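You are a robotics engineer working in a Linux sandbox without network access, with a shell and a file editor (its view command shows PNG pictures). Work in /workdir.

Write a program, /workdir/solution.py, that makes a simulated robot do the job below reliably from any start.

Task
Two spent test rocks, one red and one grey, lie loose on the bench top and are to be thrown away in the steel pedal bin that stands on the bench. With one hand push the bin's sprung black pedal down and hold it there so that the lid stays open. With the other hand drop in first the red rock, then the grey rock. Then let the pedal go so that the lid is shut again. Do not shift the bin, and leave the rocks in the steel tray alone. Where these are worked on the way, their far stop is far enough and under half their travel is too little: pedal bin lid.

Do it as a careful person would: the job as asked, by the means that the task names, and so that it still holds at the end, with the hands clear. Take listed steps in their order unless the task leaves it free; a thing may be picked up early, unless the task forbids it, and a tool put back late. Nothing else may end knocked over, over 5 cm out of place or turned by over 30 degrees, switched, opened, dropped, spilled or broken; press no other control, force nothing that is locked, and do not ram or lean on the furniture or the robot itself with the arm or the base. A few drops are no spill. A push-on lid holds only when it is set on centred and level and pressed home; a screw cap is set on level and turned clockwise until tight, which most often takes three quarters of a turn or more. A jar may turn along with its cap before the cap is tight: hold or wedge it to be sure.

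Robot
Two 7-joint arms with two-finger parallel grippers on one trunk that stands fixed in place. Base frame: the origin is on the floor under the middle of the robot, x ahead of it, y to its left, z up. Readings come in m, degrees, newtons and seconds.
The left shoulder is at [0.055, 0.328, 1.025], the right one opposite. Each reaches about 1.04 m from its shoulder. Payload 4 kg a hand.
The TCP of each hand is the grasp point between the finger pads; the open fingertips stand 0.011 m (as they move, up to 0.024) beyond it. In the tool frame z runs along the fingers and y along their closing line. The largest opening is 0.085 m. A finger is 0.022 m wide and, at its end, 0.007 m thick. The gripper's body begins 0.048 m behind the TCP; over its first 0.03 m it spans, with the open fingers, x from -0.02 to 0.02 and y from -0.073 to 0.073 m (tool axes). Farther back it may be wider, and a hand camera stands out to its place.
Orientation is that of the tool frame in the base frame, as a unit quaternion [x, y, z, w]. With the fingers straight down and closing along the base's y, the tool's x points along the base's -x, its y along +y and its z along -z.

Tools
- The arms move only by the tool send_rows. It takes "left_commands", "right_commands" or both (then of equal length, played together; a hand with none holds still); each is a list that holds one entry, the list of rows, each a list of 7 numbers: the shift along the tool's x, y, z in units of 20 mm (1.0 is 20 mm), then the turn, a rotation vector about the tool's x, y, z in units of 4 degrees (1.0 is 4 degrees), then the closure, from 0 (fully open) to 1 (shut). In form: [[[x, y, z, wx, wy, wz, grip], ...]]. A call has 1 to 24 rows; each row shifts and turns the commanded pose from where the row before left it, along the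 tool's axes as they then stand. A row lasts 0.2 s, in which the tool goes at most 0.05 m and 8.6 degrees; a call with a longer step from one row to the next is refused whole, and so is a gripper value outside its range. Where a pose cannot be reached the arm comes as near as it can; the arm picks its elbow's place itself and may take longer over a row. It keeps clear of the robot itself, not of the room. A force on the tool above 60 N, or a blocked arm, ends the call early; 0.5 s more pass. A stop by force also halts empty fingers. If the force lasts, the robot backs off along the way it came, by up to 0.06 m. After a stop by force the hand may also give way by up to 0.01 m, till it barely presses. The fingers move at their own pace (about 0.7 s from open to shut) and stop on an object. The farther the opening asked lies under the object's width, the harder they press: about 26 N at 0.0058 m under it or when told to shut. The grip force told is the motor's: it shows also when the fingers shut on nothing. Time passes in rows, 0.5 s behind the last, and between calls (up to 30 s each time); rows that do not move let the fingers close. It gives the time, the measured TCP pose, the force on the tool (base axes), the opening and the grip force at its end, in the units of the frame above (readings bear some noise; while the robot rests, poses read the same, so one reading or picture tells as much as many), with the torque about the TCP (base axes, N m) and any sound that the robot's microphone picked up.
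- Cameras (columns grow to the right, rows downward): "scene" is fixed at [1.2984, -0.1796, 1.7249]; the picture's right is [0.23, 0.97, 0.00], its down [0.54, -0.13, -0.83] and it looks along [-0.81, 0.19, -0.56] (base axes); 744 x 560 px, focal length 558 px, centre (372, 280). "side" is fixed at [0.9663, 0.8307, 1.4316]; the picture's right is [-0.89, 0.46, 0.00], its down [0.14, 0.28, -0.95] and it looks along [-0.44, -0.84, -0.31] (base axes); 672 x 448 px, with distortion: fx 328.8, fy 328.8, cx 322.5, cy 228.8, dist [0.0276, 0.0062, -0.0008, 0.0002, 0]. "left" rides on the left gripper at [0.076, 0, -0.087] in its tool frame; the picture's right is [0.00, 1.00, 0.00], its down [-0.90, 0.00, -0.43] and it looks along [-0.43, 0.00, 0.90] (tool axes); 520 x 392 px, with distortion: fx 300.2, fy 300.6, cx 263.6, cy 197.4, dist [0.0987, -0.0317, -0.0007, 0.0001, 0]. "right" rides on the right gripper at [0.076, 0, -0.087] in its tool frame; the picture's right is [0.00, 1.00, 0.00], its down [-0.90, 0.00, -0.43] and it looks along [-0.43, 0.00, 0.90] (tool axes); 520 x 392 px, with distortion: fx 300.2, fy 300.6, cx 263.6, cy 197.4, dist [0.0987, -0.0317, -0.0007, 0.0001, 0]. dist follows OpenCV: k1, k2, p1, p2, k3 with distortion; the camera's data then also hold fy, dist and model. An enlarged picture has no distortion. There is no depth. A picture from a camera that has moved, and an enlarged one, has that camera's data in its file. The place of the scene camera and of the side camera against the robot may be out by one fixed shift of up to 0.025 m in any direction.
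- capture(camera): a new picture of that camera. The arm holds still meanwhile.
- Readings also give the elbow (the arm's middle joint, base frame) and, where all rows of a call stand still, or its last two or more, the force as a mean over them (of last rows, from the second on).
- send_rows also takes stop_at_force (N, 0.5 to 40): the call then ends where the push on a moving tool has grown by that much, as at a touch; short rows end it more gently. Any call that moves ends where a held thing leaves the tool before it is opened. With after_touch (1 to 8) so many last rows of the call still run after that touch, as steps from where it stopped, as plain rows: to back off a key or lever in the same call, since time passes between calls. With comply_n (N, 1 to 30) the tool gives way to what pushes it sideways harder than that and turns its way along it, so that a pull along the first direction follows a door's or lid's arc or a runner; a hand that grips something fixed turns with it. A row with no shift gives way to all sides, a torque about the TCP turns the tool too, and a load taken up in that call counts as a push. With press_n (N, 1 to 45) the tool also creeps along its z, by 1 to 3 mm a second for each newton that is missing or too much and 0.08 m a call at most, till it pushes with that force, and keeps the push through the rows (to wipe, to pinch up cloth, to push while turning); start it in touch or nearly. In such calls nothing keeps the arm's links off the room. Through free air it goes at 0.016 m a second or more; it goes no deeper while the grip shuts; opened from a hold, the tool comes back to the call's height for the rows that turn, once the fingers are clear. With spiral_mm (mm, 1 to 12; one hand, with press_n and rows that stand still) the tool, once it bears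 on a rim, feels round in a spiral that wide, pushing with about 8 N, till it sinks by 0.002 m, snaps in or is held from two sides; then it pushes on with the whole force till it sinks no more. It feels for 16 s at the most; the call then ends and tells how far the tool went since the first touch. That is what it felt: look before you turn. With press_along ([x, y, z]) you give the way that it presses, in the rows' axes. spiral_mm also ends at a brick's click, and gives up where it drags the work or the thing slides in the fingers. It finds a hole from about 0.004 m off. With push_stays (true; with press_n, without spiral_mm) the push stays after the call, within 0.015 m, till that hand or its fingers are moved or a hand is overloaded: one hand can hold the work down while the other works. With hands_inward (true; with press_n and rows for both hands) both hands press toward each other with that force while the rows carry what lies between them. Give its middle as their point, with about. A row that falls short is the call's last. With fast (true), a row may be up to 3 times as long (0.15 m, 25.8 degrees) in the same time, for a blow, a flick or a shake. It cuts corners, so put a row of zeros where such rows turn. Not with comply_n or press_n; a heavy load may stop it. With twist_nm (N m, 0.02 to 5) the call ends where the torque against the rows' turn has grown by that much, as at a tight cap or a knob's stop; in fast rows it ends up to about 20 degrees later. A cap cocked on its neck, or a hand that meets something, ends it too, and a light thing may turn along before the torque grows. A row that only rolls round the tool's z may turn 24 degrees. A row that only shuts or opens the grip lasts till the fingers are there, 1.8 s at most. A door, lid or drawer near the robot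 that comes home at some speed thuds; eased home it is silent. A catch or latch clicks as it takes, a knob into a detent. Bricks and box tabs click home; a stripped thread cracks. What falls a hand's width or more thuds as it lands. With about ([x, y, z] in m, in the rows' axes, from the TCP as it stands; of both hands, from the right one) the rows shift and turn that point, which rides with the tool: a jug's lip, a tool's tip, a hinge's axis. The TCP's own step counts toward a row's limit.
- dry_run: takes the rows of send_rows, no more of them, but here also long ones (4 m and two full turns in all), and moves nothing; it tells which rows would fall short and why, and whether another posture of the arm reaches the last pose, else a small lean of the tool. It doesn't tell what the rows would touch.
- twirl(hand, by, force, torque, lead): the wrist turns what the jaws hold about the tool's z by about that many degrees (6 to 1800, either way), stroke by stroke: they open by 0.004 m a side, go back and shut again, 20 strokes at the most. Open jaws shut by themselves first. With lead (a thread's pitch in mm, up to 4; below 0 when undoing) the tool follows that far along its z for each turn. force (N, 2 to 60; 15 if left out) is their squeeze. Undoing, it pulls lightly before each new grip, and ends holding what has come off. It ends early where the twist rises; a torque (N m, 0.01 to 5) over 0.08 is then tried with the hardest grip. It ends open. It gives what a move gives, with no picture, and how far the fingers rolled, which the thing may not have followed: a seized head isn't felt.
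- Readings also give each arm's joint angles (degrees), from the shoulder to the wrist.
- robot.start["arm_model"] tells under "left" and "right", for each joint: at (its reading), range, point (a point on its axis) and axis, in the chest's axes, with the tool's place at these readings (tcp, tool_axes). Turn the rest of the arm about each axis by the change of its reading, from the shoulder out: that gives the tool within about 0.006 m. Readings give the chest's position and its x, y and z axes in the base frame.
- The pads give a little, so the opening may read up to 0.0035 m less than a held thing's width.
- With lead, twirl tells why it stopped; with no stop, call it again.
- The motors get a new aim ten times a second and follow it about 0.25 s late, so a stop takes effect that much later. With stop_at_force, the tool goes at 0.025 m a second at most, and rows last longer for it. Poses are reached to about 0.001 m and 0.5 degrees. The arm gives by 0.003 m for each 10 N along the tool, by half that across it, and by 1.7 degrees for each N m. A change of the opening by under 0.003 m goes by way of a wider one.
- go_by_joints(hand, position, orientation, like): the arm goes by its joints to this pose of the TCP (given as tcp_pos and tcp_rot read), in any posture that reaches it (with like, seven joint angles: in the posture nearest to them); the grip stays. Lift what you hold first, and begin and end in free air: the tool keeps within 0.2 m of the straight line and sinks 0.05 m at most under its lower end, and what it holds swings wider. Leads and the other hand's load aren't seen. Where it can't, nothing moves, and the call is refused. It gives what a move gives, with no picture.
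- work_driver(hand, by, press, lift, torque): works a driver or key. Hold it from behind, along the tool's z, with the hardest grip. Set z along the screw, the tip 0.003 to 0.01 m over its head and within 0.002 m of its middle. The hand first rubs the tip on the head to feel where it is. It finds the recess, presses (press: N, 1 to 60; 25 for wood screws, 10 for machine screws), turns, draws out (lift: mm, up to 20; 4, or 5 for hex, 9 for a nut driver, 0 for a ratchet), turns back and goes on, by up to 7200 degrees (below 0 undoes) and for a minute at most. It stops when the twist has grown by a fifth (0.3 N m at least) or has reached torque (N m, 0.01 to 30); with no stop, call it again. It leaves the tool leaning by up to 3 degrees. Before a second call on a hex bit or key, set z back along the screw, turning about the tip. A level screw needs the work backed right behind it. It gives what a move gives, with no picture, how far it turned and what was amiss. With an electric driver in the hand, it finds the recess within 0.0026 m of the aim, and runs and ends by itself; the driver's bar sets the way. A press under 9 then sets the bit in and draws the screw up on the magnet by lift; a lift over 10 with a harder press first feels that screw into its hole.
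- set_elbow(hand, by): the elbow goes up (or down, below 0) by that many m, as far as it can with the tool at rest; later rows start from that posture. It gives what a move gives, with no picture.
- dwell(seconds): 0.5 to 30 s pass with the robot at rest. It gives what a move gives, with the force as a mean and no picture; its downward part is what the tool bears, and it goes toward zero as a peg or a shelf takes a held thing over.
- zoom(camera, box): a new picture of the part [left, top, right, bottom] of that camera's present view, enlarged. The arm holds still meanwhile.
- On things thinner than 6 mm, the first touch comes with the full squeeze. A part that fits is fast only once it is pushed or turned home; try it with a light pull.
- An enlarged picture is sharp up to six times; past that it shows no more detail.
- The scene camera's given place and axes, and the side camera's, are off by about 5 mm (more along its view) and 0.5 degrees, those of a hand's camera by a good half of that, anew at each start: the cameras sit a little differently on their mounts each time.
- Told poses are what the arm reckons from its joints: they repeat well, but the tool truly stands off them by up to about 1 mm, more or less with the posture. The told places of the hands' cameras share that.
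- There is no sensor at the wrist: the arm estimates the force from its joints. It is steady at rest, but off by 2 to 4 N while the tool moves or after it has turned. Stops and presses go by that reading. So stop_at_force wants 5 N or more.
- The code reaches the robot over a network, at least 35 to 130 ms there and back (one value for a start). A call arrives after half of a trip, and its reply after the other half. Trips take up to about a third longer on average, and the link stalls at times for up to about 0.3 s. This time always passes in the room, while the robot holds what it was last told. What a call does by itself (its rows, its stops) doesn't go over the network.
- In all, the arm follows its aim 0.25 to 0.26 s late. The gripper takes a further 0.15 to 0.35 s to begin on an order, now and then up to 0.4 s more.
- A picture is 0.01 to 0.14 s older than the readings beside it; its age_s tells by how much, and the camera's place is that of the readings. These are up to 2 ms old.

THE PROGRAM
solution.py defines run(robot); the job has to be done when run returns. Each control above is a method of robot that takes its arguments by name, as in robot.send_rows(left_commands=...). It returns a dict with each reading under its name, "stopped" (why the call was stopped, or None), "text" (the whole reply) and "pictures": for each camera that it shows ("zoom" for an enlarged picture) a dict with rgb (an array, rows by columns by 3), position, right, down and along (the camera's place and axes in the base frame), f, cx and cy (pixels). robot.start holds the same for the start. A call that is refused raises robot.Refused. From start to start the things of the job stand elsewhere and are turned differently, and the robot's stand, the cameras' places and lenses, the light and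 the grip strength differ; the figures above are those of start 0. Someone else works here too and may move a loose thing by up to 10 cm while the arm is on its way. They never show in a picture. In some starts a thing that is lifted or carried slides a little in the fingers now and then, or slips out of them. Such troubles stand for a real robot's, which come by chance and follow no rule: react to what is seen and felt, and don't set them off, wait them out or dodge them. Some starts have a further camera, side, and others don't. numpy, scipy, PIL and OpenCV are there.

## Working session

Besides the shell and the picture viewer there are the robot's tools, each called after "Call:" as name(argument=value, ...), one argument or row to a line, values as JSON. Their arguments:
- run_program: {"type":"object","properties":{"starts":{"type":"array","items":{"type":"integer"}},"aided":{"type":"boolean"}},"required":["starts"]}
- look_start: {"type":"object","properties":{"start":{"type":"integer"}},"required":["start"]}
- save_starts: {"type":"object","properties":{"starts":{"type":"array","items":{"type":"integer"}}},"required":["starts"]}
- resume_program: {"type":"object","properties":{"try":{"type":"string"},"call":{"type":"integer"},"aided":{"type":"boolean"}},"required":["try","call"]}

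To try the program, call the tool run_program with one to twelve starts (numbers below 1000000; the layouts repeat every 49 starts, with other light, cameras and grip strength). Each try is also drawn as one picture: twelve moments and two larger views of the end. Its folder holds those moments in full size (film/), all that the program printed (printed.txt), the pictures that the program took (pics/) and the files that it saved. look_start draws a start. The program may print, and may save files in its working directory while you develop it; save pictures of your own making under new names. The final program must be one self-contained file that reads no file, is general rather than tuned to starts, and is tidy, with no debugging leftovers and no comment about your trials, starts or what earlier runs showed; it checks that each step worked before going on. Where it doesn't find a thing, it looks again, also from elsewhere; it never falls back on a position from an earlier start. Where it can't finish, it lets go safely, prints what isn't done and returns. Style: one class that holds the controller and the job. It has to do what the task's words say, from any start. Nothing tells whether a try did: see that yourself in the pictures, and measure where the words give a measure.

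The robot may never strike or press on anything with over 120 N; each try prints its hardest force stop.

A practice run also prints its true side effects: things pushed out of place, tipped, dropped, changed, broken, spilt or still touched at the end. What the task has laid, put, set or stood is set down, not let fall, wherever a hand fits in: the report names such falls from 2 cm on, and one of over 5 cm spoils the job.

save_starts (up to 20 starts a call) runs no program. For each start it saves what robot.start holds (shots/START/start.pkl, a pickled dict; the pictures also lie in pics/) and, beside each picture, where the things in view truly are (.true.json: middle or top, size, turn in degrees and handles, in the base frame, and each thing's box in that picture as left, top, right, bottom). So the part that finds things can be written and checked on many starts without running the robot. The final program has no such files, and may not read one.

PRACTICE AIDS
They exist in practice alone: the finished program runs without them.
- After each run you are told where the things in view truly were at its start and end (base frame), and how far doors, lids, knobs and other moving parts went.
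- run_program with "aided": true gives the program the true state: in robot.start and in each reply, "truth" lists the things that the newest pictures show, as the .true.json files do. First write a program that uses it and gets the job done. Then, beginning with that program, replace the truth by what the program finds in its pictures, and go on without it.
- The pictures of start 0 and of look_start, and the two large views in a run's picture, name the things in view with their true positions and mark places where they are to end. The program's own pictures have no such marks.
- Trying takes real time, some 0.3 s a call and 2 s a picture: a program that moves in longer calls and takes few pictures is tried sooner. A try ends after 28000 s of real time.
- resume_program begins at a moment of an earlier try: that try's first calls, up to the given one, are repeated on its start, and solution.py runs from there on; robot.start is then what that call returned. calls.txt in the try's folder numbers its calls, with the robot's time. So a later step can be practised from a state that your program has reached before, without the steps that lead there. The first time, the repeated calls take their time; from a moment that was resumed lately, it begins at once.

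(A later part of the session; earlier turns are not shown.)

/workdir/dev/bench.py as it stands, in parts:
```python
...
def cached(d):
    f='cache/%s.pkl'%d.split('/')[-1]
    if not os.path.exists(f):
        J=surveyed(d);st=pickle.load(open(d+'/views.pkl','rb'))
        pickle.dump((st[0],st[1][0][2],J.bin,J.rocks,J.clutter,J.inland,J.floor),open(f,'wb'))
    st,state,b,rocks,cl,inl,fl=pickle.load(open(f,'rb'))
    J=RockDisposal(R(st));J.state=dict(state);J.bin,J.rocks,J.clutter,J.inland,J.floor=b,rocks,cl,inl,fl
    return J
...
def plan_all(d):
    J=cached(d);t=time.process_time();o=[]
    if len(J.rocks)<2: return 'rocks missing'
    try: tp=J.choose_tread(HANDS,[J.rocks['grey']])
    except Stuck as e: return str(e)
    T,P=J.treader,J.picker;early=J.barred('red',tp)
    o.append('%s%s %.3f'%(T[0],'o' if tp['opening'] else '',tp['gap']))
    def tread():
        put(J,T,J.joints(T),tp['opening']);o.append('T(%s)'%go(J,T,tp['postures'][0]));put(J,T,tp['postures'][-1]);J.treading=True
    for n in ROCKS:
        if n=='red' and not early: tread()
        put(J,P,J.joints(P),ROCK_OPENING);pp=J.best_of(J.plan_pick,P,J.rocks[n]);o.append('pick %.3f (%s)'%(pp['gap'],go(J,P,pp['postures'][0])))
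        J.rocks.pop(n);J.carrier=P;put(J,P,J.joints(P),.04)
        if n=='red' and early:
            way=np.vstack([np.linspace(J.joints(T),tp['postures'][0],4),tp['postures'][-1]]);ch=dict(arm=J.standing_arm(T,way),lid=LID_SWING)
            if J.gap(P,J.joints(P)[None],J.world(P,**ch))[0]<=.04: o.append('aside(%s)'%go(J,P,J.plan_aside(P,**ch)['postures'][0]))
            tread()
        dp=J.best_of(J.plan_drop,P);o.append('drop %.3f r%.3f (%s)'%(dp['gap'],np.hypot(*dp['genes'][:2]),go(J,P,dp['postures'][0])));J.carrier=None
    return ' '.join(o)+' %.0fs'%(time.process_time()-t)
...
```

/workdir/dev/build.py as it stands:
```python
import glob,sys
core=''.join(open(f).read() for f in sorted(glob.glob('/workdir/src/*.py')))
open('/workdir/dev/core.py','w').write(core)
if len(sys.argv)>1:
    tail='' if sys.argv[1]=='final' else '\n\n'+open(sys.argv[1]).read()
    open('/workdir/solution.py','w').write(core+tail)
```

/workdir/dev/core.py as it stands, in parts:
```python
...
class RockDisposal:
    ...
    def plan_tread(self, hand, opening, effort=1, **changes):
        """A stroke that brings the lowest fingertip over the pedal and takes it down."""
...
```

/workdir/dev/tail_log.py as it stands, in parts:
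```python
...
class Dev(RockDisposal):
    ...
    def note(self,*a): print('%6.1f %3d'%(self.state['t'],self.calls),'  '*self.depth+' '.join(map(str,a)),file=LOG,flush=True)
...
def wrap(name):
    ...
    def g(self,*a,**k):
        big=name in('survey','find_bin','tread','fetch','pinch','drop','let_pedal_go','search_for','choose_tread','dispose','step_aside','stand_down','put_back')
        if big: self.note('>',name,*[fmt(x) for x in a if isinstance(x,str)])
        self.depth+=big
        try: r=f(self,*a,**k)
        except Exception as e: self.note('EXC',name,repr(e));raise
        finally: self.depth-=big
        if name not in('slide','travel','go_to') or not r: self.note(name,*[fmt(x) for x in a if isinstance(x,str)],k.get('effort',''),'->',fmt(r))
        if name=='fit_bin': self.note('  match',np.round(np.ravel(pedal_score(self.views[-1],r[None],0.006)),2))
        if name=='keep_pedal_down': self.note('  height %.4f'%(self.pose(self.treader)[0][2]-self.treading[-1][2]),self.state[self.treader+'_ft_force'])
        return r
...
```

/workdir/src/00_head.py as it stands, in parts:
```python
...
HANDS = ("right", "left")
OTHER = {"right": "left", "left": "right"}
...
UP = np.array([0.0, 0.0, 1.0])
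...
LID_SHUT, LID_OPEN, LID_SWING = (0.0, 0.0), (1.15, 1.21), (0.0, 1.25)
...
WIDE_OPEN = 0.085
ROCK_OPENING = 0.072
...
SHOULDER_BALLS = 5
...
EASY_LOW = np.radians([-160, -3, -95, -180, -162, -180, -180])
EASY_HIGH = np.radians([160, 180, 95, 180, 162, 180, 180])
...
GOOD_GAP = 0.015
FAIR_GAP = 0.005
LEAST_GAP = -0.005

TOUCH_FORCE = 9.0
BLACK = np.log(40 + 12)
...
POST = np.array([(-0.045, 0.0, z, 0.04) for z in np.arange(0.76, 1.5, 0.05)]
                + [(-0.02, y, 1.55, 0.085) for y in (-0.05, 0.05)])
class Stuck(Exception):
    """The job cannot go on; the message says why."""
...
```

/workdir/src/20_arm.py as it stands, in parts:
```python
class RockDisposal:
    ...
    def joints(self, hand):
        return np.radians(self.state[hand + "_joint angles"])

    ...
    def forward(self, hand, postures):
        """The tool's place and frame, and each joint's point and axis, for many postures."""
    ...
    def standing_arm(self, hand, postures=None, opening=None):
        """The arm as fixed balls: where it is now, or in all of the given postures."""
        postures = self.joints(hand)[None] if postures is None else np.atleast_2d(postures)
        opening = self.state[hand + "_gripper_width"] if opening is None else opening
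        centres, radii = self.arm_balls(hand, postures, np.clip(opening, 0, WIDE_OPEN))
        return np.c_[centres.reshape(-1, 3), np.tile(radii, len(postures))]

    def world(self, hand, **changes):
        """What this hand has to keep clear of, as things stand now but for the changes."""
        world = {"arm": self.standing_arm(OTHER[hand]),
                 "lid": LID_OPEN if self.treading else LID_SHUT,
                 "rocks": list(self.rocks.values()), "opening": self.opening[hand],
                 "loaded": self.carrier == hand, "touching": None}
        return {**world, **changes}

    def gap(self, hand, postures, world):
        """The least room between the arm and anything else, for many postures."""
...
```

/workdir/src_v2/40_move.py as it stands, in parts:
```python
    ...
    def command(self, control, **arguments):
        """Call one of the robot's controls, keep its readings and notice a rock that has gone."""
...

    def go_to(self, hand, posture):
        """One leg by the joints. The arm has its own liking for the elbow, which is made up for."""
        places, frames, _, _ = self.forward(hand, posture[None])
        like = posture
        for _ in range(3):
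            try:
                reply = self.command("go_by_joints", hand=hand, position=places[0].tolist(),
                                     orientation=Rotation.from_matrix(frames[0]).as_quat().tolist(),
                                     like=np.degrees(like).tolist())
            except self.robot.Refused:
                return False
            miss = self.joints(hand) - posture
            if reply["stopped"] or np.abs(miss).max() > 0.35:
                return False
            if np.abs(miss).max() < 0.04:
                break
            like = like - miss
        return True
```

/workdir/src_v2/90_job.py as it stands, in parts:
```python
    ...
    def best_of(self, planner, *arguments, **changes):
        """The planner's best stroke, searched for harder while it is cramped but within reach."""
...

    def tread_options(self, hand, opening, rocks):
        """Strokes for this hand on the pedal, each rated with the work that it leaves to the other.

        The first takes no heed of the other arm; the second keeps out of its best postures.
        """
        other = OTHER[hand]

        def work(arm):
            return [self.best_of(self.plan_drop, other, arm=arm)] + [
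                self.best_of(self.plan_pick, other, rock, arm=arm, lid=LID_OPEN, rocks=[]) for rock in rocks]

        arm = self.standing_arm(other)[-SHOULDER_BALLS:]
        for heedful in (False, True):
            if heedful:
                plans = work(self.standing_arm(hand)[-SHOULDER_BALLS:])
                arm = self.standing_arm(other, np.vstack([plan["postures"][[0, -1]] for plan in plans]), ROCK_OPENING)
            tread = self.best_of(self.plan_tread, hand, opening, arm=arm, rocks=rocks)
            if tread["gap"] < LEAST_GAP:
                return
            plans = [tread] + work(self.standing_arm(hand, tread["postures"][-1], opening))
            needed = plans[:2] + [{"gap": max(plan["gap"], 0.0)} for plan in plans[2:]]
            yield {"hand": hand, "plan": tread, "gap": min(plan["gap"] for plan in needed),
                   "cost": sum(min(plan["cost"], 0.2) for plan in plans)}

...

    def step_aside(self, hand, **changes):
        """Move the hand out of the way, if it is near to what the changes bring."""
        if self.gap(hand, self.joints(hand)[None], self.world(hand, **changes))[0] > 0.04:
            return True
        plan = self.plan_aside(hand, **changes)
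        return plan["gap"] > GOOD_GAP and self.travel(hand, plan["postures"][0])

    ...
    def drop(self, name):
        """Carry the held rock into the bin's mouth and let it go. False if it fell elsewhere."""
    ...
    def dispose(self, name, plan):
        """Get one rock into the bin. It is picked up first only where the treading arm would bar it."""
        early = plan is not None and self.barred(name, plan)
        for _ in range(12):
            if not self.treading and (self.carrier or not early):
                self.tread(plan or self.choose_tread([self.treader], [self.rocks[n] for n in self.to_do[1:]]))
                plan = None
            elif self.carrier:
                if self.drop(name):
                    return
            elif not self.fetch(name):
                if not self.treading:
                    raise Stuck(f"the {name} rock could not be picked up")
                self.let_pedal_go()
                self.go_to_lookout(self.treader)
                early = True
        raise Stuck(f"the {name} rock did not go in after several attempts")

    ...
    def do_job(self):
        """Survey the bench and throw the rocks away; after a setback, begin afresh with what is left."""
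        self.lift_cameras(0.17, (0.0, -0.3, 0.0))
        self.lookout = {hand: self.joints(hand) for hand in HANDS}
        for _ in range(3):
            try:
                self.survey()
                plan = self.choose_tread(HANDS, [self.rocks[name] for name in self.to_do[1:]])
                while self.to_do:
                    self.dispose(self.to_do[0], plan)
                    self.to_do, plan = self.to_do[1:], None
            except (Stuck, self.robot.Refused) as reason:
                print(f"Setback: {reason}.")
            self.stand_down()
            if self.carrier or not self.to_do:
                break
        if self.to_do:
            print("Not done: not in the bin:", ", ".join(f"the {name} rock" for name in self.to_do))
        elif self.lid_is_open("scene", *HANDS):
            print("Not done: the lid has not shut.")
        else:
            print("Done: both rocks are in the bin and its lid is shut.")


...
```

```bash
cd /workdir/dev; export OMP_NUM_THREADS=1 OPENBLAS_NUM_THREADS=1; cat > t37.py <<'E'
from bench import *
for d in sys.argv[1:]:
  for lim in (95,120):
    core.EASY_LOW[2],core.EASY_HIGH[2]=np.radians([-lim,lim])
    J=cached(glob.glob('../runs/'+d)[0])
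    for h in HANDS:
        for e in (1,3):
            p=J.plan_tread(h,0.,e,arm=POST,rocks=[]);print(d,lim,h,'gap %.4f cost %.3f'%(p['gap'],p['cost']),p['genes'].round(2),np.degrees(p['postures'][-1]).round())
E
python3 t37.py 013_start37 > b0.txt & python3 t37.py 013_start38 > b1.txt; wait; cat b0.txt b1.txt; grep -A1 -E "plan_tread|choose_tread  ->" ../runs/013_start37/log.txt | grep -E "tread|drop" | cut -c1-150
```

```text
013_start37 95 right gap -0.0045 cost 0.068 [0.15 0.04 1.88 1.05 1.51] [ 13.  82. -63.  79. 142.  71. -15.]
013_start37 95 right gap -0.0157 cost 0.080 [0.16 0.01 1.86 0.82 1.86] [ 17.  78. -60.  62. 115.  59. -15.]
013_start37 95 left gap 0.0059 cost 0.035 [ 0.16 -0.02  0.42  0.78 -0.91] [   6.   76.   16.   31.  -63.   71. -138.]
013_start37 95 left gap 0.0097 cost 0.032 [ 0.16 -0.03  0.51  0.73 -0.79] [  -5.   80.  -45.   31.    5.   59. -155.]
013_start37 120 right gap -0.0077 cost 0.073 [0.15 0.03 1.76 0.93 1.23] [ 16.  82. -68.  71. 130.  73.  10.]
013_start37 120 right gap -0.0086 cost 0.074 [0.15 0.03 1.8  0.94 1.21] [ 70.  78.  65.  75. 106. -16. -66.]
013_start37 120 left gap 0.0096 cost 0.034 [ 0.16 -0.03  0.53  0.69 -0.76] [   4.   74.   -2.   33.  -39.   62. -142.]
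013_start37 120 left gap 0.0096 cost 0.031 [ 0.16 -0.03  0.49  0.73 -0.81] [  -2.   77.  -25.   31.  -16.   60. -148.]
013_start38 95 right gap 0.0126 cost 0.035 [0.15 0.04 1.38 0.91 1.35] [ 15.  61. -33.  91. 105.  65. -30.]
013_start38 95 right gap 0.0128 cost 0.034 [0.15 0.04 1.34 0.88 1.38] [ 14.  63. -38.  88. 104.  69. -29.]
013_start38 95 left gap 0.0103 cost 0.034 [0.15 0.03 1.42 0.72 1.46] [  41.   59.    3.   70.   40.   16. -151.]
013_start38 95 left gap 0.0118 cost 0.034 [0.15 0.04 1.5  0.8  1.35] [  55.   61.   25.   74.   10.    7. -146.]
013_start38 120 right gap 0.0101 cost 0.037 [0.15 0.04 1.56 0.86 1.28] [ 18.  54. -21.  98. 109.  47. -27.]
013_start38 120 right gap 0.0119 cost 0.034 [0.15 0.04 1.48 0.77 1.39] [  5.  61. -45.  91. 104.  63. -19.]
013_start38 120 left gap 0.0120 cost 0.035 [0.15 0.04 1.41 0.76 1.43] [ 26.  63. -30.  73. -87. -31.  -4.]
013_start38 120 left gap 0.0121 cost 0.034 [0.15 0.04 1.47 0.79 1.37] [  53.   60.   22.   74.   15.    7. -146.]
  42.5  30   plan_tread right 1 -> gap -0.012 cost 0.079 genes [0.163, 0.031, 1.999, 1.081, -1.791]
  42.5  30   plan_tread right 2 -> gap -0.006 cost 0.069 genes [0.156, 0.037, 1.913, 1.036, 1.465]
  42.5  30   plan_tread right 3 -> gap -0.007 cost 0.071 genes [0.16, 0.035, 1.925, 1.054, 1.376]
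  42.5  30   plan_tread left 1 -> gap 0.005 cost 0.040 genes [0.151, -0.037, 0.528, 0.685, -3.551]
  42.5  30   plan_tread left 2 -> gap 0.009 cost 0.035 genes [0.164, -0.027, 0.512, 0.691, -0.789]
  42.5  30   plan_tread left 3 -> gap 0.010 cost 0.034 genes [0.152, -0.034, 0.499, 0.765, -0.776]
  42.5  30   plan_drop right 1 -> gap 0.036 cost 0.026 genes [0.014, 0.037, -0.038, -0.478, 1.0, -3.055, 0.104, -0.163]
  42.5  30   plan_tread left 1 -> gap -0.006 cost 0.054 genes [0.161, -0.014, 0.654, 0.594, -3.98]
  42.5  30   plan_tread left 2 -> gap -0.006 cost 0.054 genes [0.159, -0.005, 0.576, 0.631, 1.98]
  42.5  30   plan_tread left 3 -> gap -0.007 cost 0.054 genes [0.158, -0.004, 0.573, 0.62, 1.941]
  42.5  30 choose_tread  -> gap 0.010 cost 0.034 genes [0.152, -0.034, 0.499, 0.765, -0.776]
```

```bash
cd /workdir && python3 - <<'E'
def sub(f,a,b):
    s=open(f).read();assert s.count(a)==1,(f,a,s.count(a));open(f,'w').write(s.replace(a,b))
s=open('src/90_job.py').read()
a=s.index('    def tread_options');b=s.index('    def step_aside')
new='''    def tread_options(self, hand, opening):
        """Strokes for this hand on the pedal, each rated with the work that it leaves to the other.

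        The first takes no heed of the other arm; the second keeps out of its best postures.
        """
        other, later = OTHER[hand], [self.rocks[name] for name in self.to_do[1:]]

        def work(arm, rocks):
            return [self.best_of(self.plan_drop, other, arm=arm)] + [
                self.best_of(self.plan_pick, other, rock, arm=arm, lid=LID_OPEN, rocks=[]) for rock in rocks]

        unhindered = work(self.standing_arm(hand)[-SHOULDER_BALLS:], later)
        postures = np.vstack([plan["postures"][[0, -1]] for plan in unhindered])
        for arm in (self.standing_arm(other)[-SHOULDER_BALLS:], self.standing_arm(other, postures, ROCK_OPENING)):
            tread = self.best_of(self.plan_tread, hand, opening, arm=arm, rocks=later)
            if tread["gap"] < GRAZING_GAP:
                return
            drop, *picks = plans = work(self.standing_arm(hand, tread["postures"][-1], opening), later)
            if drop["gap"] >= LEAST_GAP:
                yield {"hand": hand, "plan": tread, "gap": min(plan["gap"] for plan in [tread] + plans),
                       "cost": tread["cost"] + drop["cost"] + sum(min(pick["cost"], 0.2) for pick in picks)}

    def can_pick(self, hand):
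        """Whether this hand gets at each rock on the bench, with the other arm out of its way."""
        shoulder = self.standing_arm(OTHER[hand])[-SHOULDER_BALLS:]
        return all(self.best_of(self.plan_pick, hand, rock, arm=shoulder)["gap"] >= LEAST_GAP
                   for rock in self.rocks.values())

    def choose_tread(self, hands):
        """Choose the hand and the stroke for the pedal that leave most room for the whole job."""
        hands, options = [hand for hand in hands if self.can_pick(OTHER[hand])], []
        for opening in (0.0, WIDE_OPEN):
            for option in (option for hand in hands for option in self.tread_options(hand, opening)):
                options.append(option)
                if option["gap"] >= GOOD_GAP:
                    break
            if any(option["plan"]["gap"] >= FAIR_GAP for option in options):
                break
        if not options:
            raise Stuck("the pedal, the rocks and the bin's mouth can't all be reached")
        best = min(options, key=lambda option: (option["gap"] < FAIR_GAP, option["cost"]))
        self.treader, self.picker = best["hand"], OTHER[best["hand"]]
        return best["plan"]

'''
open('src/90_job.py','w').write(s[:a]+new+s[b:])
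sub('src/90_job.py','self.choose_tread([self.treader], [self.rocks[n] for n in self.to_do[1:]])','self.choose_tread([self.treader])')
sub('src/90_job.py','self.choose_tread(HANDS, [self.rocks[name] for name in self.to_do[1:]])','self.choose_tread(HANDS)')
sub('src/00_head.py','LEAST_GAP = -0.005\n','LEAST_GAP = -0.005\nGRAZING_GAP = -0.014\n')
s=open('src/40_move.py').read()
a=s.index('    def go_to(')
open('src/40_move.py','w').write(s[:a]+'''    def go_to(self, hand, posture):
        """One leg by the joints. The arm has its own liking for the elbow, which is made up for."""
        places, frames, points, _ = self.forward(hand, posture[None])
        like = posture
        for _ in range(2):
            try:
                reply = self.command("go_by_joints", hand=hand, position=places[0].tolist(),
                                     orientation=Rotation.from_matrix(frames[0]).as_quat().tolist(),
                                     like=np.degrees(like).tolist())
            except self.robot.Refused:
                return False
            miss = self.joints(hand) - posture
            stray = np.linalg.norm(self.forward(hand, self.joints(hand)[None])[2][0, 3] - points[0, 3])
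            if reply["stopped"] or stray > 0.07 or np.abs(miss).max() > 0.6:
                return False
            if stray < 0.012:
                break
            like = like - miss
        return True

''')
sub('dev/bench.py',"J.choose_tread(HANDS,[J.rocks['grey']])","J.choose_tread(HANDS)")
E
cd dev; python3 build.py; export OMP_NUM_THREADS=1 OPENBLAS_NUM_THREADS=1; python3 bench.py 0 35 19 > b0.txt & python3 bench.py 0 37 38 25 > b1.txt; wait; cat b0.txt b1.txt
```

```text
35 r -0.012 T(8/0.9) pick 0.049 (5/0.6) drop 0.023 r0.060 (6/0.5 z1.21 e0.15) pick 0.064 (3/0.6) drop 0.023 r0.051 (7/0.6 z1.20 e0.08) 26s
19 r 0.025 T(6/0.7) pick 0.064 (4/0.5) drop -0.001 r0.071 (4/0.5 z1.18 e0.09) pick 0.055 (6/0.6) drop 0.001 r0.076 (5/1.1 z1.23 e0.21) 30s
37 l 0.009 T(4/0.8) pick 0.028 (8/0.8) drop 0.033 r0.045 (6/0.6 z1.21 e0.08) pick 0.019 (8/0.7) drop 0.020 r0.032 (10/0.9 z1.24 e0.16) 33s
38 l 0.011 pick 0.064 (5/0.5) aside(1/0.2 z0.96 e0.11) T(5/0.9) drop 0.031 r0.046 (3/0.5 z1.21 e0.27) pick 0.037 (4/0.5) drop 0.031 r0.034 (3/0.5 z1.22 e0.22) 31s
25 r 0.010 T(5/0.7) pick 0.019 (6/0.7) drop 0.023 r0.058 (4/0.5 z1.24 e0.25) pick 0.064 (4/0.7) drop 0.017 r0.060 (5/0.7 z1.22 e0.09) 20s
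```

```bash
cd /workdir && python3 - <<'E'
s=open('dev/tail_log.py').read()
s=s.replace("        if name=='fit_bin'","        if name=='choose_tread': self.note('  gaps',np.round(self.gap(self.treader,r['postures'],self.world(self.treader,lid=LID_SWING,opening=r['opening'],touching='pedal',arm=POST,rocks=[])),4),np.degrees(r['postures'][-1]).round())\n        if name=='fit_bin'")
open('dev/tail_log.py','w').write(s)
E
python3 dev/build.py dev/tail_log.py
```

```text
(no output)
```

Call:
run_program(
  starts=[35,84,86,87,117,77],
)

```text
start 35: the program ran to its end; ended at 372 s after 168 calls; force stops 0; side effects: none; picture: runs/015_start35/film.png
truly, at the start (base frame, m): pedal bin lid middle [0.746, -0.149, 1.138], turned to -0.0 degrees (shut 0.0, open 94.0); test rock middle [0.634, 0.034, 0.789], turned 172.0 degrees; pedal bin middle [0.745, -0.149, 0.947], turned 96.0 degrees; test rock middle [0.533, 0.138, 0.789], turned -138.0 degrees
truly, at the end (base frame, m): pedal bin lid middle [0.745, -0.147, 1.138], turned to -0.0 degrees (shut 0.0, open 94.0); test rock middle [0.634, 0.034, 0.789], turned 172.0 degrees; pedal bin middle [0.744, -0.147, 0.947], turned 96.0 degrees; test rock middle [0.533, 0.138, 0.789], turned -138.0 degrees
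truly, parts that move: pedal bin lid turns from 0 (shut) to 94 (open) degrees: -0 at the start, -0 to -0 on the way, -0 at the end; pedal turns from 0 (shut) to 6 (open) degrees: -0 at the start, -0 to -0 on the way, -0 at the end; bench scale tare button slides from 0 (shut) to 2 (open) mm: -0 at the start, -0 to -0 on the way, -0 at the end
STOP t=96 stopped in row 10 (right hand): the force on the tool changed by as much as was asked; the
Setback: the way to the pedal is blocked.
STOP t=218 stopped in row 13 (right hand): the force on the tool changed by as much as was asked; the
Setback: the way to the pedal is blocked.
STOP t=340 stopped in row 12 (right hand): the force on the tool changed by as much as was asked; the
Setback: the way to the pedal is blocked.
Not done: not in the bin: the red rock, the grey rock

start 84: the program ran to its end; ended at 385 s after 162 calls; force stops 0; side effects: none; picture: runs/015_start84/film.png
truly, at the start (base frame, m): pedal bin lid middle [0.746, -0.149, 1.138], turned to -0.0 degrees (shut 0.0, open 94.0); test rock middle [0.634, 0.034, 0.789], turned 172.0 degrees; pedal bin middle [0.745, -0.149, 0.947], turned 96.0 degrees; test rock middle [0.533, 0.138, 0.789], turned -138.0 degrees
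truly, at the end (base frame, m): pedal bin lid middle [0.745, -0.147, 1.138], turned to -0.0 degrees (shut 0.0, open 94.0); test rock middle [0.634, 0.034, 0.789], turned 172.0 degrees; pedal bin middle [0.744, -0.148, 0.947], turned 96.0 degrees; test rock middle [0.533, 0.138, 0.789], turned -138.0 degrees
truly, parts that move: pedal bin lid turns from 0 (shut) to 94 (open) degrees: -0 at the start, -0 to -0 on the way, -0 at the end; pedal turns from 0 (shut) to 6 (open) degrees: -0 at the start, -0 to -0 on the way, -0 at the end; bench scale tare button slides from 0 (shut) to 2 (open) mm: -0 at the start, -0 to -0 on the way, -0 at the end
STOP t=113 stopped in row 10 (right hand): the force on the tool changed by as much as was asked; the
Setback: the way to the pedal is blocked.
STOP t=234 stopped in row 13 (right hand): the force on the tool changed by as much as was asked; the
Setback: the way to the pedal is blocked.
STOP t=354 stopped in row 9 (right hand): the force on the tool changed by as much as was asked; the 
Setback: the way to the pedal is blocked.
Not done: not in the bin: the red rock, the grey rock

start 86: the program ran to its end; ended at 240 s after 110 calls; force stops 0; side effects: none; picture: runs/015_start86/film.png
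truly, at the start (base frame, m): pedal bin lid middle [0.765, -0.07, 1.138], turned to -0.0 degrees (shut 0.0, open 94.0); test rock middle [0.573, 0.08, 0.789], turned -111.0 degrees; pedal bin middle [0.765, -0.071, 0.947], turned 168.0 degrees; test rock middle [0.678, 0.341, 0.789], turned -128.0 degrees
truly, at the end (base frame, m): pedal bin lid middle [0.766, -0.07, 1.138], turned to -0.0 degrees (shut 0.0, open 94.0); test rock middle [0.679, -0.046, 0.813], turned -47.0 degrees; pedal bin middle [0.766, -0.071, 0.947], turned 168.0 degrees; test rock middle [0.7, -0.011, 0.812], turned 168.0 degrees
truly, parts that move: pedal bin lid turns from 0 (shut) to 94 (open) degrees: -0 at the start, -0 to 68.2 on the way, -0 at the end; pedal turns from 0 (shut) to 6 (open) degrees: -0 at the start, -0 to 6.5 on the way, -0 at the end
Done: both rocks are in the bin and its lid is shut.

start 87: the program ran to its end; ended at 240 s after 111 calls; force stops 0; side effects: bin was pushed out of place; picture: runs/015_start87/film.png
truly, at the start (base frame, m): pedal bin lid middle [0.719, -0.287, 1.138], turned to -0.0 degrees (shut 0.0, open 94.0); test rock middle [0.523, -0.059, 0.789], turned -108.0 degrees; pedal bin middle [0.719, -0.288, 0.947], turned 167.0 degrees; test rock middle [0.622, 0.071, 0.789], turned 48.0 degrees
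truly, at the end (base frame, m): pedal bin lid middle [0.78, -0.397, 1.139], turned to -0.0 degrees (shut 0.0, open 94.0); test rock middle [0.772, -0.334, 0.808], turned -118.0 degrees; pedal bin middle [0.781, -0.4, 0.948], turned 168.0 degrees; test rock middle [0.732, -0.342, 0.813], turned -77.0 degrees
truly, parts that move: pedal bin lid turns from 0 (shut) to 94 (open) degrees: -0 at the start, -0 to 68.5 on the way, -0 at the end; pedal turns from 0 (shut) to 6 (open) degrees: -0 at the start, -0 to 6.5 on the way, -0 at the end; bench scale tare button slides from 0 (shut) to 2 (open) mm: -0 at the start, -0 to -0 on the way, -0 at the end
Done: both rocks are in the bin and its lid is shut.

start 117: the program ran to its end; ended at 262 s after 116 calls; force stops 0; side effects: none; picture: runs/015_start117/film.png
truly, at the start (base frame, m): pedal bin lid middle [0.679, -0.281, 1.138], turned to -0.0 degrees (shut 0.0, open 94.0); test rock middle [0.497, 0.195, 0.789], turned 175.0 degrees; pedal bin middle [0.678, -0.28, 0.947], turned 45.0 degrees; test rock middle [0.619, 0.303, 0.789], turned -26.0 degrees
truly, at the end (base frame, m): pedal bin lid middle [0.679, -0.281, 1.138], turned to -0.0 degrees (shut 0.0, open 94.0); test rock middle [0.768, -0.287, 0.813], turned 25.0 degrees; pedal bin middle [0.678, -0.28, 0.947], turned 45.0 degrees; test rock middle [0.715, -0.257, 0.812], turned 147.0 degrees
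truly, parts that move: pedal bin lid turns from 0 (shut) to 94 (open) degrees: -0 at the start, -0 to 68.2 on the way, -0 at the end; pedal turns from 0 (shut) to 6 (open) degrees: -0 at the start, -0 to 6.5 on the way, -0 at the end; bench scale tare button slides from 0 (shut) to 2 (open) mm: -0 at the start, -0 to -0 on the way, -0 at the end
Done: both rocks are in the bin and its lid is shut.

start 77: the program ran to its end; ended at 228 s after 108 calls; force stops 0; side effects: none; picture: runs/015_start77/film.png
truly, at the start (base frame, m): pedal bin lid middle [0.579, -0.101, 1.138], turned to -0.0 degrees (shut 0.0, open 94.0); test rock middle [0.493, 0.374, 0.789], turned 90.0 degrees; pedal bin middle [0.579, -0.1, 0.947], turned 0.0 degrees; test rock middle [0.479, 0.444, 0.789], turned 113.0 degrees; pedal middle [0.579, -0.25, 0.814], turned to -0.0 degrees (shut 0.0, open 6.0); soil tamper middle [0.649, 0.18, 0.842], turned -90.0 degrees
truly, at the end (base frame, m): pedal bin lid middle [0.579, -0.101, 1.138], turned to -0.0 degrees (shut 0.0, open 94.0); test rock middle [0.526, -0.132, 0.807], turned -79.0 degrees; pedal bin middle [0.579, -0.1, 0.947], turned 0.0 degrees; test rock middle [0.591, -0.178, 0.812], turned -69.0 degrees
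truly, parts that move: pedal bin lid turns from 0 (shut) to 94 (open) degrees: -0 at the start, -0 to 68.2 on the way, -0 at the end; pedal turns from 0 (shut) to 6 (open) degrees: -0 at the start, -0 to 6.5 on the way, -0 at the end; bench scale tare button slides from 0 (shut) to 2 (open) mm: -0 at the start, -0 to -0 on the way, -0 at the end
Done: both rocks are in the bin and its lid is shut.
```

```bash
cd /workdir && sed -n '/choose_tread  ->/,$p' runs/015_start87/log.txt | cut -c1-230 | head -90; grep -E "choose_tread  ->|gaps|!!" runs/015_start35/log.txt runs/015_start84/log.txt | cut -c1-330
```

```text
  45.7  29 choose_tread  -> gap 0.011 cost 0.036 genes [0.152, 0.026, 1.548, 1.154, -2.639]
  45.7  29   gaps [0.0419 0.0121 0.0114] [   1.   80.  -58.  101.  143.   94. -157.]
  45.7  29 > dispose red
  45.7  29   plan_pick left  -> gap 0.001 cost 0.064 genes [-0.045, 0.856, 0.056]
  45.7  29   barred red  -> True
  45.7  29   > fetch red
  77.6  30     set_opening left  -> 0.072
  77.6  30     plan_pick left 1 -> gap 0.064 cost 0.003 genes [-3.142, -0.025, 0.001]
  81.3  31     > pinch red
  81.3  32       look left #10
  81.3  32       find_rock red  -> rock [0.522, -0.062]
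  84.5  34       look left #11
  84.5  34       find_rock red  -> rock [0.522, -0.062]
  89.4  36       set_opening left  -> 0.041
  90.8  37       set_opening left  -> 0.041
  93.3  38     pinch red  -> True
  93.3  38   fetch red  -> True
  93.3  38   > tread
  95.7  39     set_opening right  -> 0.000
  95.7  39     > step_aside left
  95.7  39       plan_aside left  -> gap 0.067 cost 0.032 genes [0.024, 0.219, -0.009, -0.229, 0.0, 3.982]
  97.9  40     step_aside left  -> True
 115.6  52     look right #12
 115.6  52     fit_bin  -> [0.719, -0.292, 1.339]
 115.6  52       match [0.61 0.61]
 124.7  54     !! send_rows None ['heard: click'] [([0.712, -0.132, 0.82], [-6.2, -2.1, 12.0], 0.0), ([0.547, 0.162, 0.902], [0.3, -0.2, -0.4], 0.0409)]
 129.1  59     keep_pedal_down  -> None
 129.1  59       height -0.0016 [-4.6, -1.3, 14.4]
 129.1  59   tread  -> None
 129.1  59   > drop red
 129.1  59     plan_drop left 1 -> gap 0.048 cost 0.026 genes [0.008, 0.023, -0.063, -0.923, 1.028, 3.485, 0.154, 0.546]
 136.1  64     keep_pedal_down  -> None
 136.1  64       height -0.0016 [-5.7, -0.5, 14.6]
 136.1  65     look left #13
 136.1  65     lid_is_open left scene  -> True
 141.4  67     !! send_rows None ['heard: thud'] [([0.714, -0.133, 0.81], [-1.7, -1.4, 13.9], 0.0), ([0.72, -0.262, 1.191], [-0.2, 0.7, 0.0], 0.0598)]
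 141.4  67     set_opening left  -> 0.060
 143.6  68   drop red  -> True
 143.6  68 dispose red  -> None
 143.6  68 > dispose grey
 143.6  68   > fetch grey
 143.6  68     keep_pedal_down  -> None
 143.6  68       height -0.0017 [-1.0, -1.0, 15.9]
 145.3  69     set_opening left  -> 0.072
 145.3  69     plan_pick left 1 -> gap 0.047 cost 0.006 genes [-0.785, -0.075, -0.011]
 153.7  72     > pinch grey
 153.7  73       look left #14
 153.7  73       find_rock grey  -> rock [0.622, 0.069]
 157.1  75       look left #15
 157.1  75       find_rock grey  -> rock [0.622, 0.069]
 161.8  77       set_opening left  -> 0.040
 163.2  78       set_opening left  -> 0.040
 166.5  79     pinch grey  -> True
 166.5  79   fetch grey  -> True
 166.5  79   > drop grey
 166.5  79     plan_drop left 1 -> gap 0.038 cost 0.022 genes [-0.024, 0.011, -0.027, -0.822, 0.881, -3.298, 0.631, 0.615]
 174.7  83     keep_pedal_down  -> None
 174.7  83       height -0.0021 [0.0, 1.5, 14.6]
 174.7  84     look left #16
 174.7  84     lid_is_open left scene  -> True
 180.5  86     !! send_rows None ['heard: thud'] [([0.715, -0.132, 0.809], [-1.9, 0.7, 15.6], 0.0), ([0.687, -0.274, 1.154], [0.4, 0.2, -0.4], 0.0598)]
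 180.5  86     set_opening left  -> 0.060
 183.1  87   drop grey  -> True
 183.1  87 dispose grey  -> None
 183.1  87 > stand_down
 183.1  87   > let_pedal_go
 183.1  87     > step_aside left
 183.1  87       plan_aside left  -> gap 0.086 cost 0.006 genes [-0.072, 0.211, -0.022, -0.624, 0.419, 3.052]
 186.5  89     step_aside left  -> True
 196.5  92     !! send_rows None ['heard: thud'] [([0.714, -0.134, 0.838], [-2.8, 0.8, 2.6], 0.0), ([0.615, -0.028, 1.178], [0.0, 1.0, -0.3], 0.0598)]
 209.7  96   let_pedal_go  -> None
 239.2 108 stand_down  -> None
 239.2 109 look scene #17
 239.2 110 look right #18
 239.2 111 look left #19
 239.2 111 lid_is_open scene right left  -> False
runs/015_start35/log.txt:  45.1  30 choose_tread  -> gap -0.009 cost 0.085 genes [0.163, -0.037, -2.156, 1.205, -2.189]
runs/015_start35/log.txt:  45.1  30   gaps [ 0.011  -0.0089 -0.0089] [-14.  96. -57.  16. -14.  60.  40.]
runs/015_start35/log.txt:  96.4  41     !! send_rows stopped in row 10 (right hand): the force on the tool changed by as much as was asked; the commanded pose now lies on the row's line, as far along as the tool got [] [([0.89, -0.217, 0.884], [3.2, -0.6, -0.2], 0.0), ([0.859, 0.065, 1.042], [-1.1, -1.6, -6.1], 0.0853)]
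runs/015_start35/log.txt: 166.5  86 choose_tread  -> gap -0.009 cost 0.086 genes [0.162, -0.037, -2.151, 1.195, -2.15]
runs/015_start35/log.txt: 166.5  86   gaps [ 0.0124 -0.0089 -0.0089] [  -4.   93.   48.   15. -121.   74.   41.]
runs/015_start35/log.txt: 217.8  97     !! send_rows stopped in row 13 (right hand): the force on the tool changed by as much as was asked; the commanded pose now lies on the row's line, as far along as the tool got [] [([0.894, -0.209, 0.879], [0.7, -1.1, -2.9], 0.0), ([0.879, 0.074, 1.04], [0.4, -2.3, -6.2], 0.0853)]
runs/015_start35/log.txt: 289.1 141 choose_tread  -> gap -0.007 cost 0.087 genes [0.166, -0.037, -2.166, 1.212, -2.21]
runs/015_start35/log.txt: 289.1 141   gaps [ 0.0109 -0.0071 -0.0071] [ -9.  92.   4.  14. -78.  68.  46.]
runs/015_start35/log.txt: 340.3 152     !! send_rows stopped in row 12 (right hand): the force on the tool changed by as much as was asked; the commanded pose now lies on the row's line, as far along as the tool got [] [([0.896, -0.21, 0.88], [4.8, -2.8, -2.6], 0.0), ([0.901, 0.066, 1.038], [0.5, -2.3, -5.8], 0.0853)]
runs/015_start84/log.txt:  62.6  33 choose_tread  -> gap -0.010 cost 0.090 genes [0.16, -0.037, -2.151, 1.208, -2.172]
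runs/015_start84/log.txt:  62.6  33   gaps [ 0.0113 -0.0103 -0.0104] [-13.  99. -82.  12.  12.  63.  35.]
runs/015_start84/log.txt: 113.0  43     !! send_rows stopped in row 10 (right hand): the force on the tool changed by as much as was asked; the commanded pose now lies on the row's line, as far along as the tool got [] [([0.886, -0.218, 0.888], [2.3, -1.4, -3.0], 0.0), ([0.876, 0.058, 1.042], [5.5, 0.1, -1.8], 0.0852)]
runs/015_start84/log.txt: 184.7  85 choose_tread  -> gap -0.011 cost 0.092 genes [0.165, -0.037, -2.176, 1.209, -2.146]
runs/015_start84/log.txt: 184.7  85   gaps [ 0.0113 -0.0108 -0.0108] [-14.  99. -81.  14.  11.  61.  33.]
runs/015_start84/log.txt: 234.4  95     !! send_rows stopped in row 13 (right hand): the force on the tool changed by as much as was asked; the commanded pose now lies on the row's line, as far along as the tool got [] [([0.896, -0.208, 0.878], [0.8, 0.6, -0.6], 0.0), ([0.89, 0.077, 1.065], [6.1, 1.2, -1.6], 0.0852)]
runs/015_start84/log.txt: 305.1 137 choose_tread  -> gap -0.013 cost 0.093 genes [0.16, -0.037, -2.169, 1.231, -2.182]
runs/015_start84/log.txt: 305.1 137   gaps [ 0.0099 -0.013  -0.013 ] [-14.  99. -82.  15.  11.  61.  37.]
runs/015_start84/log.txt: 354.4 147     !! send_rows stopped in row 9 (right hand): the force on the tool changed by as much as was asked; the commanded pose now lies on the row's line, as far along as the tool got [] [([0.884, -0.217, 0.887], [2.2, -2.3, 0.6], 0.0), ([0.882, 0.076, 1.061], [6.9, -0.6, -1.2], 0.0852)]
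```

View /workdir/runs/015_start87/film.png

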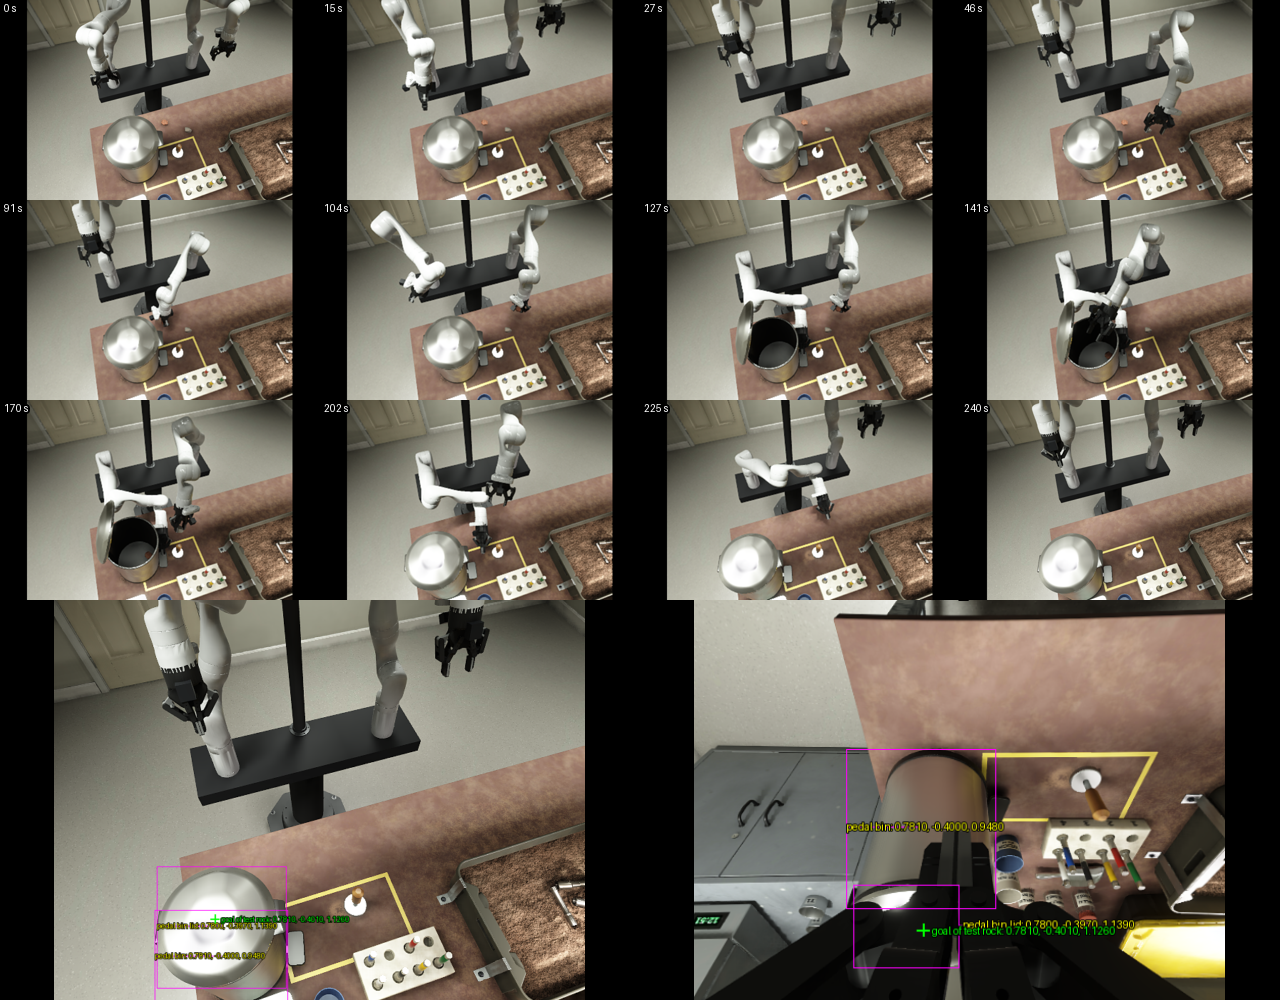

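```bash
cd /workdir && sed -n '86,100p' runs/015_start87/calls.txt; ls runs/015_start87 runs/015_start87/film; cat > dev/tail_probe.py <<'E'
def run(robot):
    def show(r): print('%.1f'%r['t'],r['right_tcp_pos'],np.round(r['right_joint angles']).tolist(),r['right_elbow'],r['right_ft_force'],[ (t['name'],t.get('centre')) for t in r.get('truth',[]) if t['name']=='pedal bin'])
    show(robot.start)
    show(robot.capture(camera='scene'))
E
python3 dev/build.py dev/tail_probe.py
```

```text
86 180.5 s send_rows
87 183.1 s send_rows
88 184.6 s go_by_joints
89 186.5 s go_by_joints
90 189.7 s send_rows
91 191.3 s send_rows
92 196.5 s send_rows
93 201.7 s send_rows
94 206.9 s send_rows
95 207.9 s send_rows
96 209.7 s send_rows
97 213.6 s go_by_joints
98 217.6 s go_by_joints
99 221.0 s go_by_joints
100 222.3 s go_by_joints
runs/015_start87:
calls.txt
film
film.png
log.txt
pics
printed.txt
solution.py
views.pkl

runs/015_start87/film:
00_0s.png
01_15s.png
02_27s.png
03_46s.png
04_91s.png
05_104s.png
06_127s.png
07_141s.png
08_170s.png
09_202s.png
10_225s.png
11_240s.png
```

Call:
resume_program(
  try="015_start87",
  call=92,
)

```text
start 87: the program crashed; ended at 197 s after 1 calls; force stops 0; side effects: bin was pushed out of place; picture: runs/016_start87/film.png
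truly, at the start (base frame, m): pedal bin lid middle [0.719, -0.287, 1.138], turned to -0.0 degrees (shut 0.0, open 94.0); test rock middle [0.523, -0.059, 0.789], turned -108.0 degrees; pedal bin middle [0.719, -0.288, 0.947], turned 167.0 degrees; test rock middle [0.622, 0.071, 0.789], turned 48.0 degrees
truly, at the end (base frame, m): pedal bin lid middle [0.761, -0.306, 1.139], turned to -0.0 degrees (shut 0.0, open 94.0); test rock middle [0.74, -0.244, 0.807], turned -107.0 degrees; pedal bin middle [0.762, -0.307, 0.948], turned 179.0 degrees; test rock middle [0.702, -0.26, 0.813], turned -66.0 degrees; pedal middle [0.765, -0.158, 0.814], turned to 0.0 degrees (shut 0.0, open 6.0); soil tamper middle [0.74, -0.046, 0.842], turned -90.0 degrees; sleeved rod middle [0.91, -0.07, 0.855], turned 60.0 degrees; sleeved rod middle [0.97, -0.07, 0.855], turned -100.0 degrees; sleeved rod middle [0.91, 0.05, 0.855], turned -40.0 degrees; rod rack middle [0.94, 0.02, 0.796], turned -90.0 degrees; weighing cup middle [0.98, -0.21, 0.815], turned -90.0 degrees; sleeved rod middle [0.97, -0.01, 0.855], turned -150.0 degrees; sleeved rod middle [0.97, 0.05, 0.855], turned 160.0 degrees; sleeved rod middle [0.97, 0.11, 0.855], turned 110.0 degrees; bench scale tare button middle [0.924, -0.435, 0.794], slid to -0.0 (shut 0.0, open 0.002); bench scale middle [1.01, -0.38, 0.784], turned -90.0 degrees
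truly, parts that move: pedal bin lid turns from 0 (shut) to 94 (open) degrees: -0 at the start, -0 to 68.5 on the way, -0 at the end; pedal turns from 0 (shut) to 6 (open) degrees: -0 at the start, -0 to 6.5 on the way, 0 at the end; bench scale tare button slides from 0 (shut) to 2 (open) mm: -0 at the start, -0 to -0 on the way, -0 at the end
196.5 [0.7141, -0.1336, 0.8382] [2.0, 76.0, -57.0, 101.0, 140.0, 92.0, -158.0] [0.467, -0.3269, 1.1321] [-2.8, 0.8, 2.6] []
Traceback (most recent call last):
  File "solution.py", line 1320, in run
    show(robot.capture(camera='scene'))
    ~~~~^^^^^^^^^^^^^^^^^^^^^^^^^^^^^^^
  File "solution.py", line 1318, in show
    def show(r): print('%.1f'%r['t'],r['right_tcp_pos'],np.round(r['right_joint angles']).tolist(),r['right_elbow'],r['right_ft_force'],[ (t['name'],t.get('centre')) for t in r.get('truth',[]) if t['name']=='pedal bin'])
                              ~^^^^^
KeyError: 't'
```

```bash
cd /workdir && cat > dev/tail_probe.py <<'E'
def run(robot):
    def show(r,tag):
        c=robot.capture(camera='scene')
        print(tag,'%.1f'%r['t'],r['right_tcp_pos'],np.round(r['right_joint angles']).tolist(),r['right_ft_force'],[l for l in r['text'].split('\n') if 'heard' in l],[ (t.get('centre'),t.get('turn',t.get('yaw',t.get('turn_deg')))) for t in c.get('truth',[]) if t['name']=='pedal bin'])
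    r=robot.start;show(r,'start')
    r=robot.dwell(seconds=4);show(r,'dwell')
    def up(d,n):
        f=Rotation.from_quat(r['right_tcp_rot']).as_matrix()
        return robot.send_rows(right_commands=[[(d*UP@f/n/.02).tolist()+[0,0,0,1.]]*n])
    for d,n in ((.008,4),(.008,4),(.0045,3),(.002,10),(.002,10),(.002,10),(.002,10),(.002,10),(.002,10),(.002,10)):
        r=up(d,n);show(r,'up')
    r=robot.dwell(seconds=4);show(r,'dwell')
E
python3 dev/build.py dev/tail_probe.py
```

```text
(no output)
```

Call:
resume_program(
  try="015_start87",
  call=89,
  aided=true,
)

```text
start 87: the program ran to its end; ended at 219 s after 25 calls; force stops 0; side effects: bin was pushed out of place; picture: runs/017_start87/film.png
truly, at the start (base frame, m): pedal bin lid middle [0.719, -0.287, 1.138], turned to -0.0 degrees (shut 0.0, open 94.0); test rock middle [0.523, -0.059, 0.789], turned -108.0 degrees; pedal bin middle [0.719, -0.288, 0.947], turned 167.0 degrees; test rock middle [0.622, 0.071, 0.789], turned 48.0 degrees
truly, at the end (base frame, m): pedal bin lid middle [0.782, -0.391, 1.139], turned to -0.0 degrees (shut 0.0, open 94.0); test rock middle [0.772, -0.329, 0.808], turned -117.0 degrees; pedal bin middle [0.782, -0.394, 0.949], turned 169.0 degrees; test rock middle [0.732, -0.338, 0.813], turned -75.0 degrees; soil tamper middle [0.74, -0.046, 0.842], turned -90.0 degrees; pedal middle [0.811, -0.247, 0.814], turned to -0.0 degrees (shut 0.0, open 6.0); sleeved rod middle [0.91, -0.07, 0.855], turned 60.0 degrees; sleeved rod middle [0.97, -0.07, 0.855], turned -100.0 degrees; sleeved rod middle [0.91, 0.05, 0.855], turned -40.0 degrees; rod rack middle [0.94, 0.02, 0.796], turned -90.0 degrees; weighing cup middle [0.98, -0.21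, 0.815], turned -90.0 degrees; sleeved rod middle [0.97, -0.01, 0.855], turned -150.0 degrees; sleeved rod middle [0.97, 0.05, 0.855], turned 160.0 degrees; sleeved rod middle [0.97, 0.11, 0.855], turned 110.0 degrees; bench scale tare button middle [0.931, -0.436, 0.794], slid to -0.0 (shut 0.0, open 0.002); bench scale middle [1.017, -0.381, 0.784], turned -90.0 degrees
truly, parts that move: pedal bin lid turns from 0 (shut) to 94 (open) degrees: -0 at the start, -0 to 68.5 on the way, -0 at the end; pedal turns from 0 (shut) to 6 (open) degrees: -0 at the start, -0 to 6.5 on the way, -0 at the end; bench scale tare button slides from 0 (shut) to 2 (open) mm: -0 at the start, -0 to -0 on the way, -0 at the end
start 186.5 [0.7151, -0.1317, 0.8092] [2.0, 80.0, -55.0, 100.0, 144.0, 93.0, -160.0] [0.0, 1.4, 14.9] [] [([0.717, -0.288, 0.949], 166.0)]
dwell 191.2 [0.7152, -0.1317, 0.8093] [2.0, 80.0, -55.0, 100.0, 144.0, 93.0, -160.0] [1.3, 2.0, 15.8] [] [([0.717, -0.288, 0.948], 165.0)]
up 192.7 [0.7147, -0.1317, 0.8098] [2.0, 79.0, -56.0, 100.0, 143.0, 92.0, -160.0] [0.5, 2.2, 3.7] [] [([0.718, -0.288, 0.948], 166.0)]
up 194.2 [0.7128, -0.1337, 0.8142] [2.0, 78.0, -56.0, 101.0, 142.0, 92.0, -159.0] [-1.7, 0.0, 2.0] [] [([0.722, -0.292, 0.948], 167.0)]
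up 195.5 [0.7128, -0.1336, 0.8207] [2.0, 78.0, -56.0, 101.0, 142.0, 92.0, -159.0] [-1.4, -1.2, 6.4] [] [([0.739, -0.294, 0.949], 173.0)]
up 198.2 [0.7142, -0.1353, 0.8254] [2.0, 78.0, -56.0, 101.0, 142.0, 93.0, -159.0] [1.8, -1.6, 8.1] [] [([0.754, -0.299, 0.948], 178.0)]
up 200.9 [0.7141, -0.1349, 0.8284] [2.0, 77.0, -57.0, 101.0, 142.0, 93.0, -159.0] [1.7, -1.8, 5.8] [] [([0.767, -0.303, 0.949], -178.0)]
up 203.6 [0.7144, -0.1351, 0.8305] [2.0, 77.0, -57.0, 101.0, 141.0, 93.0, -158.0] [0.8, -2.7, 8.9] [] [([0.776, -0.307, 0.949], -176.0)]
up 206.3 [0.7123, -0.1331, 0.8262] [2.0, 77.0, -57.0, 101.0, 141.0, 92.0, -158.0] [0.8, 1.4, -3.0] ['heard: thud'] [([0.778, -0.355, 0.948], 175.0)]
up 209.0 [0.7122, -0.133, 0.8284] [2.0, 77.0, -57.0, 101.0, 141.0, 92.0, -158.0] [-0.3, 0.9, -1.4] [] [([0.779, -0.368, 0.949], 173.0)]
up 211.7 [0.7121, -0.1329, 0.8318] [2.0, 76.0, -57.0, 101.0, 140.0, 92.0, -158.0] [-2.3, 0.1, -1.9] [] [([0.78, -0.376, 0.949], 172.0)]
up 214.4 [0.7122, -0.1331, 0.8337] [2.0, 76.0, -57.0, 102.0, 140.0, 92.0, -158.0] [0.9, 0.1, -2.7] [] [([0.782, -0.383, 0.948], 171.0)]
dwell 219.1 [0.7122, -0.1331, 0.8336] [2.0, 76.0, -57.0, 102.0, 140.0, 92.0, -158.0] [1.1, 2.0, -4.6] [] [([0.783, -0.394, 0.948], 169.0)]
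```

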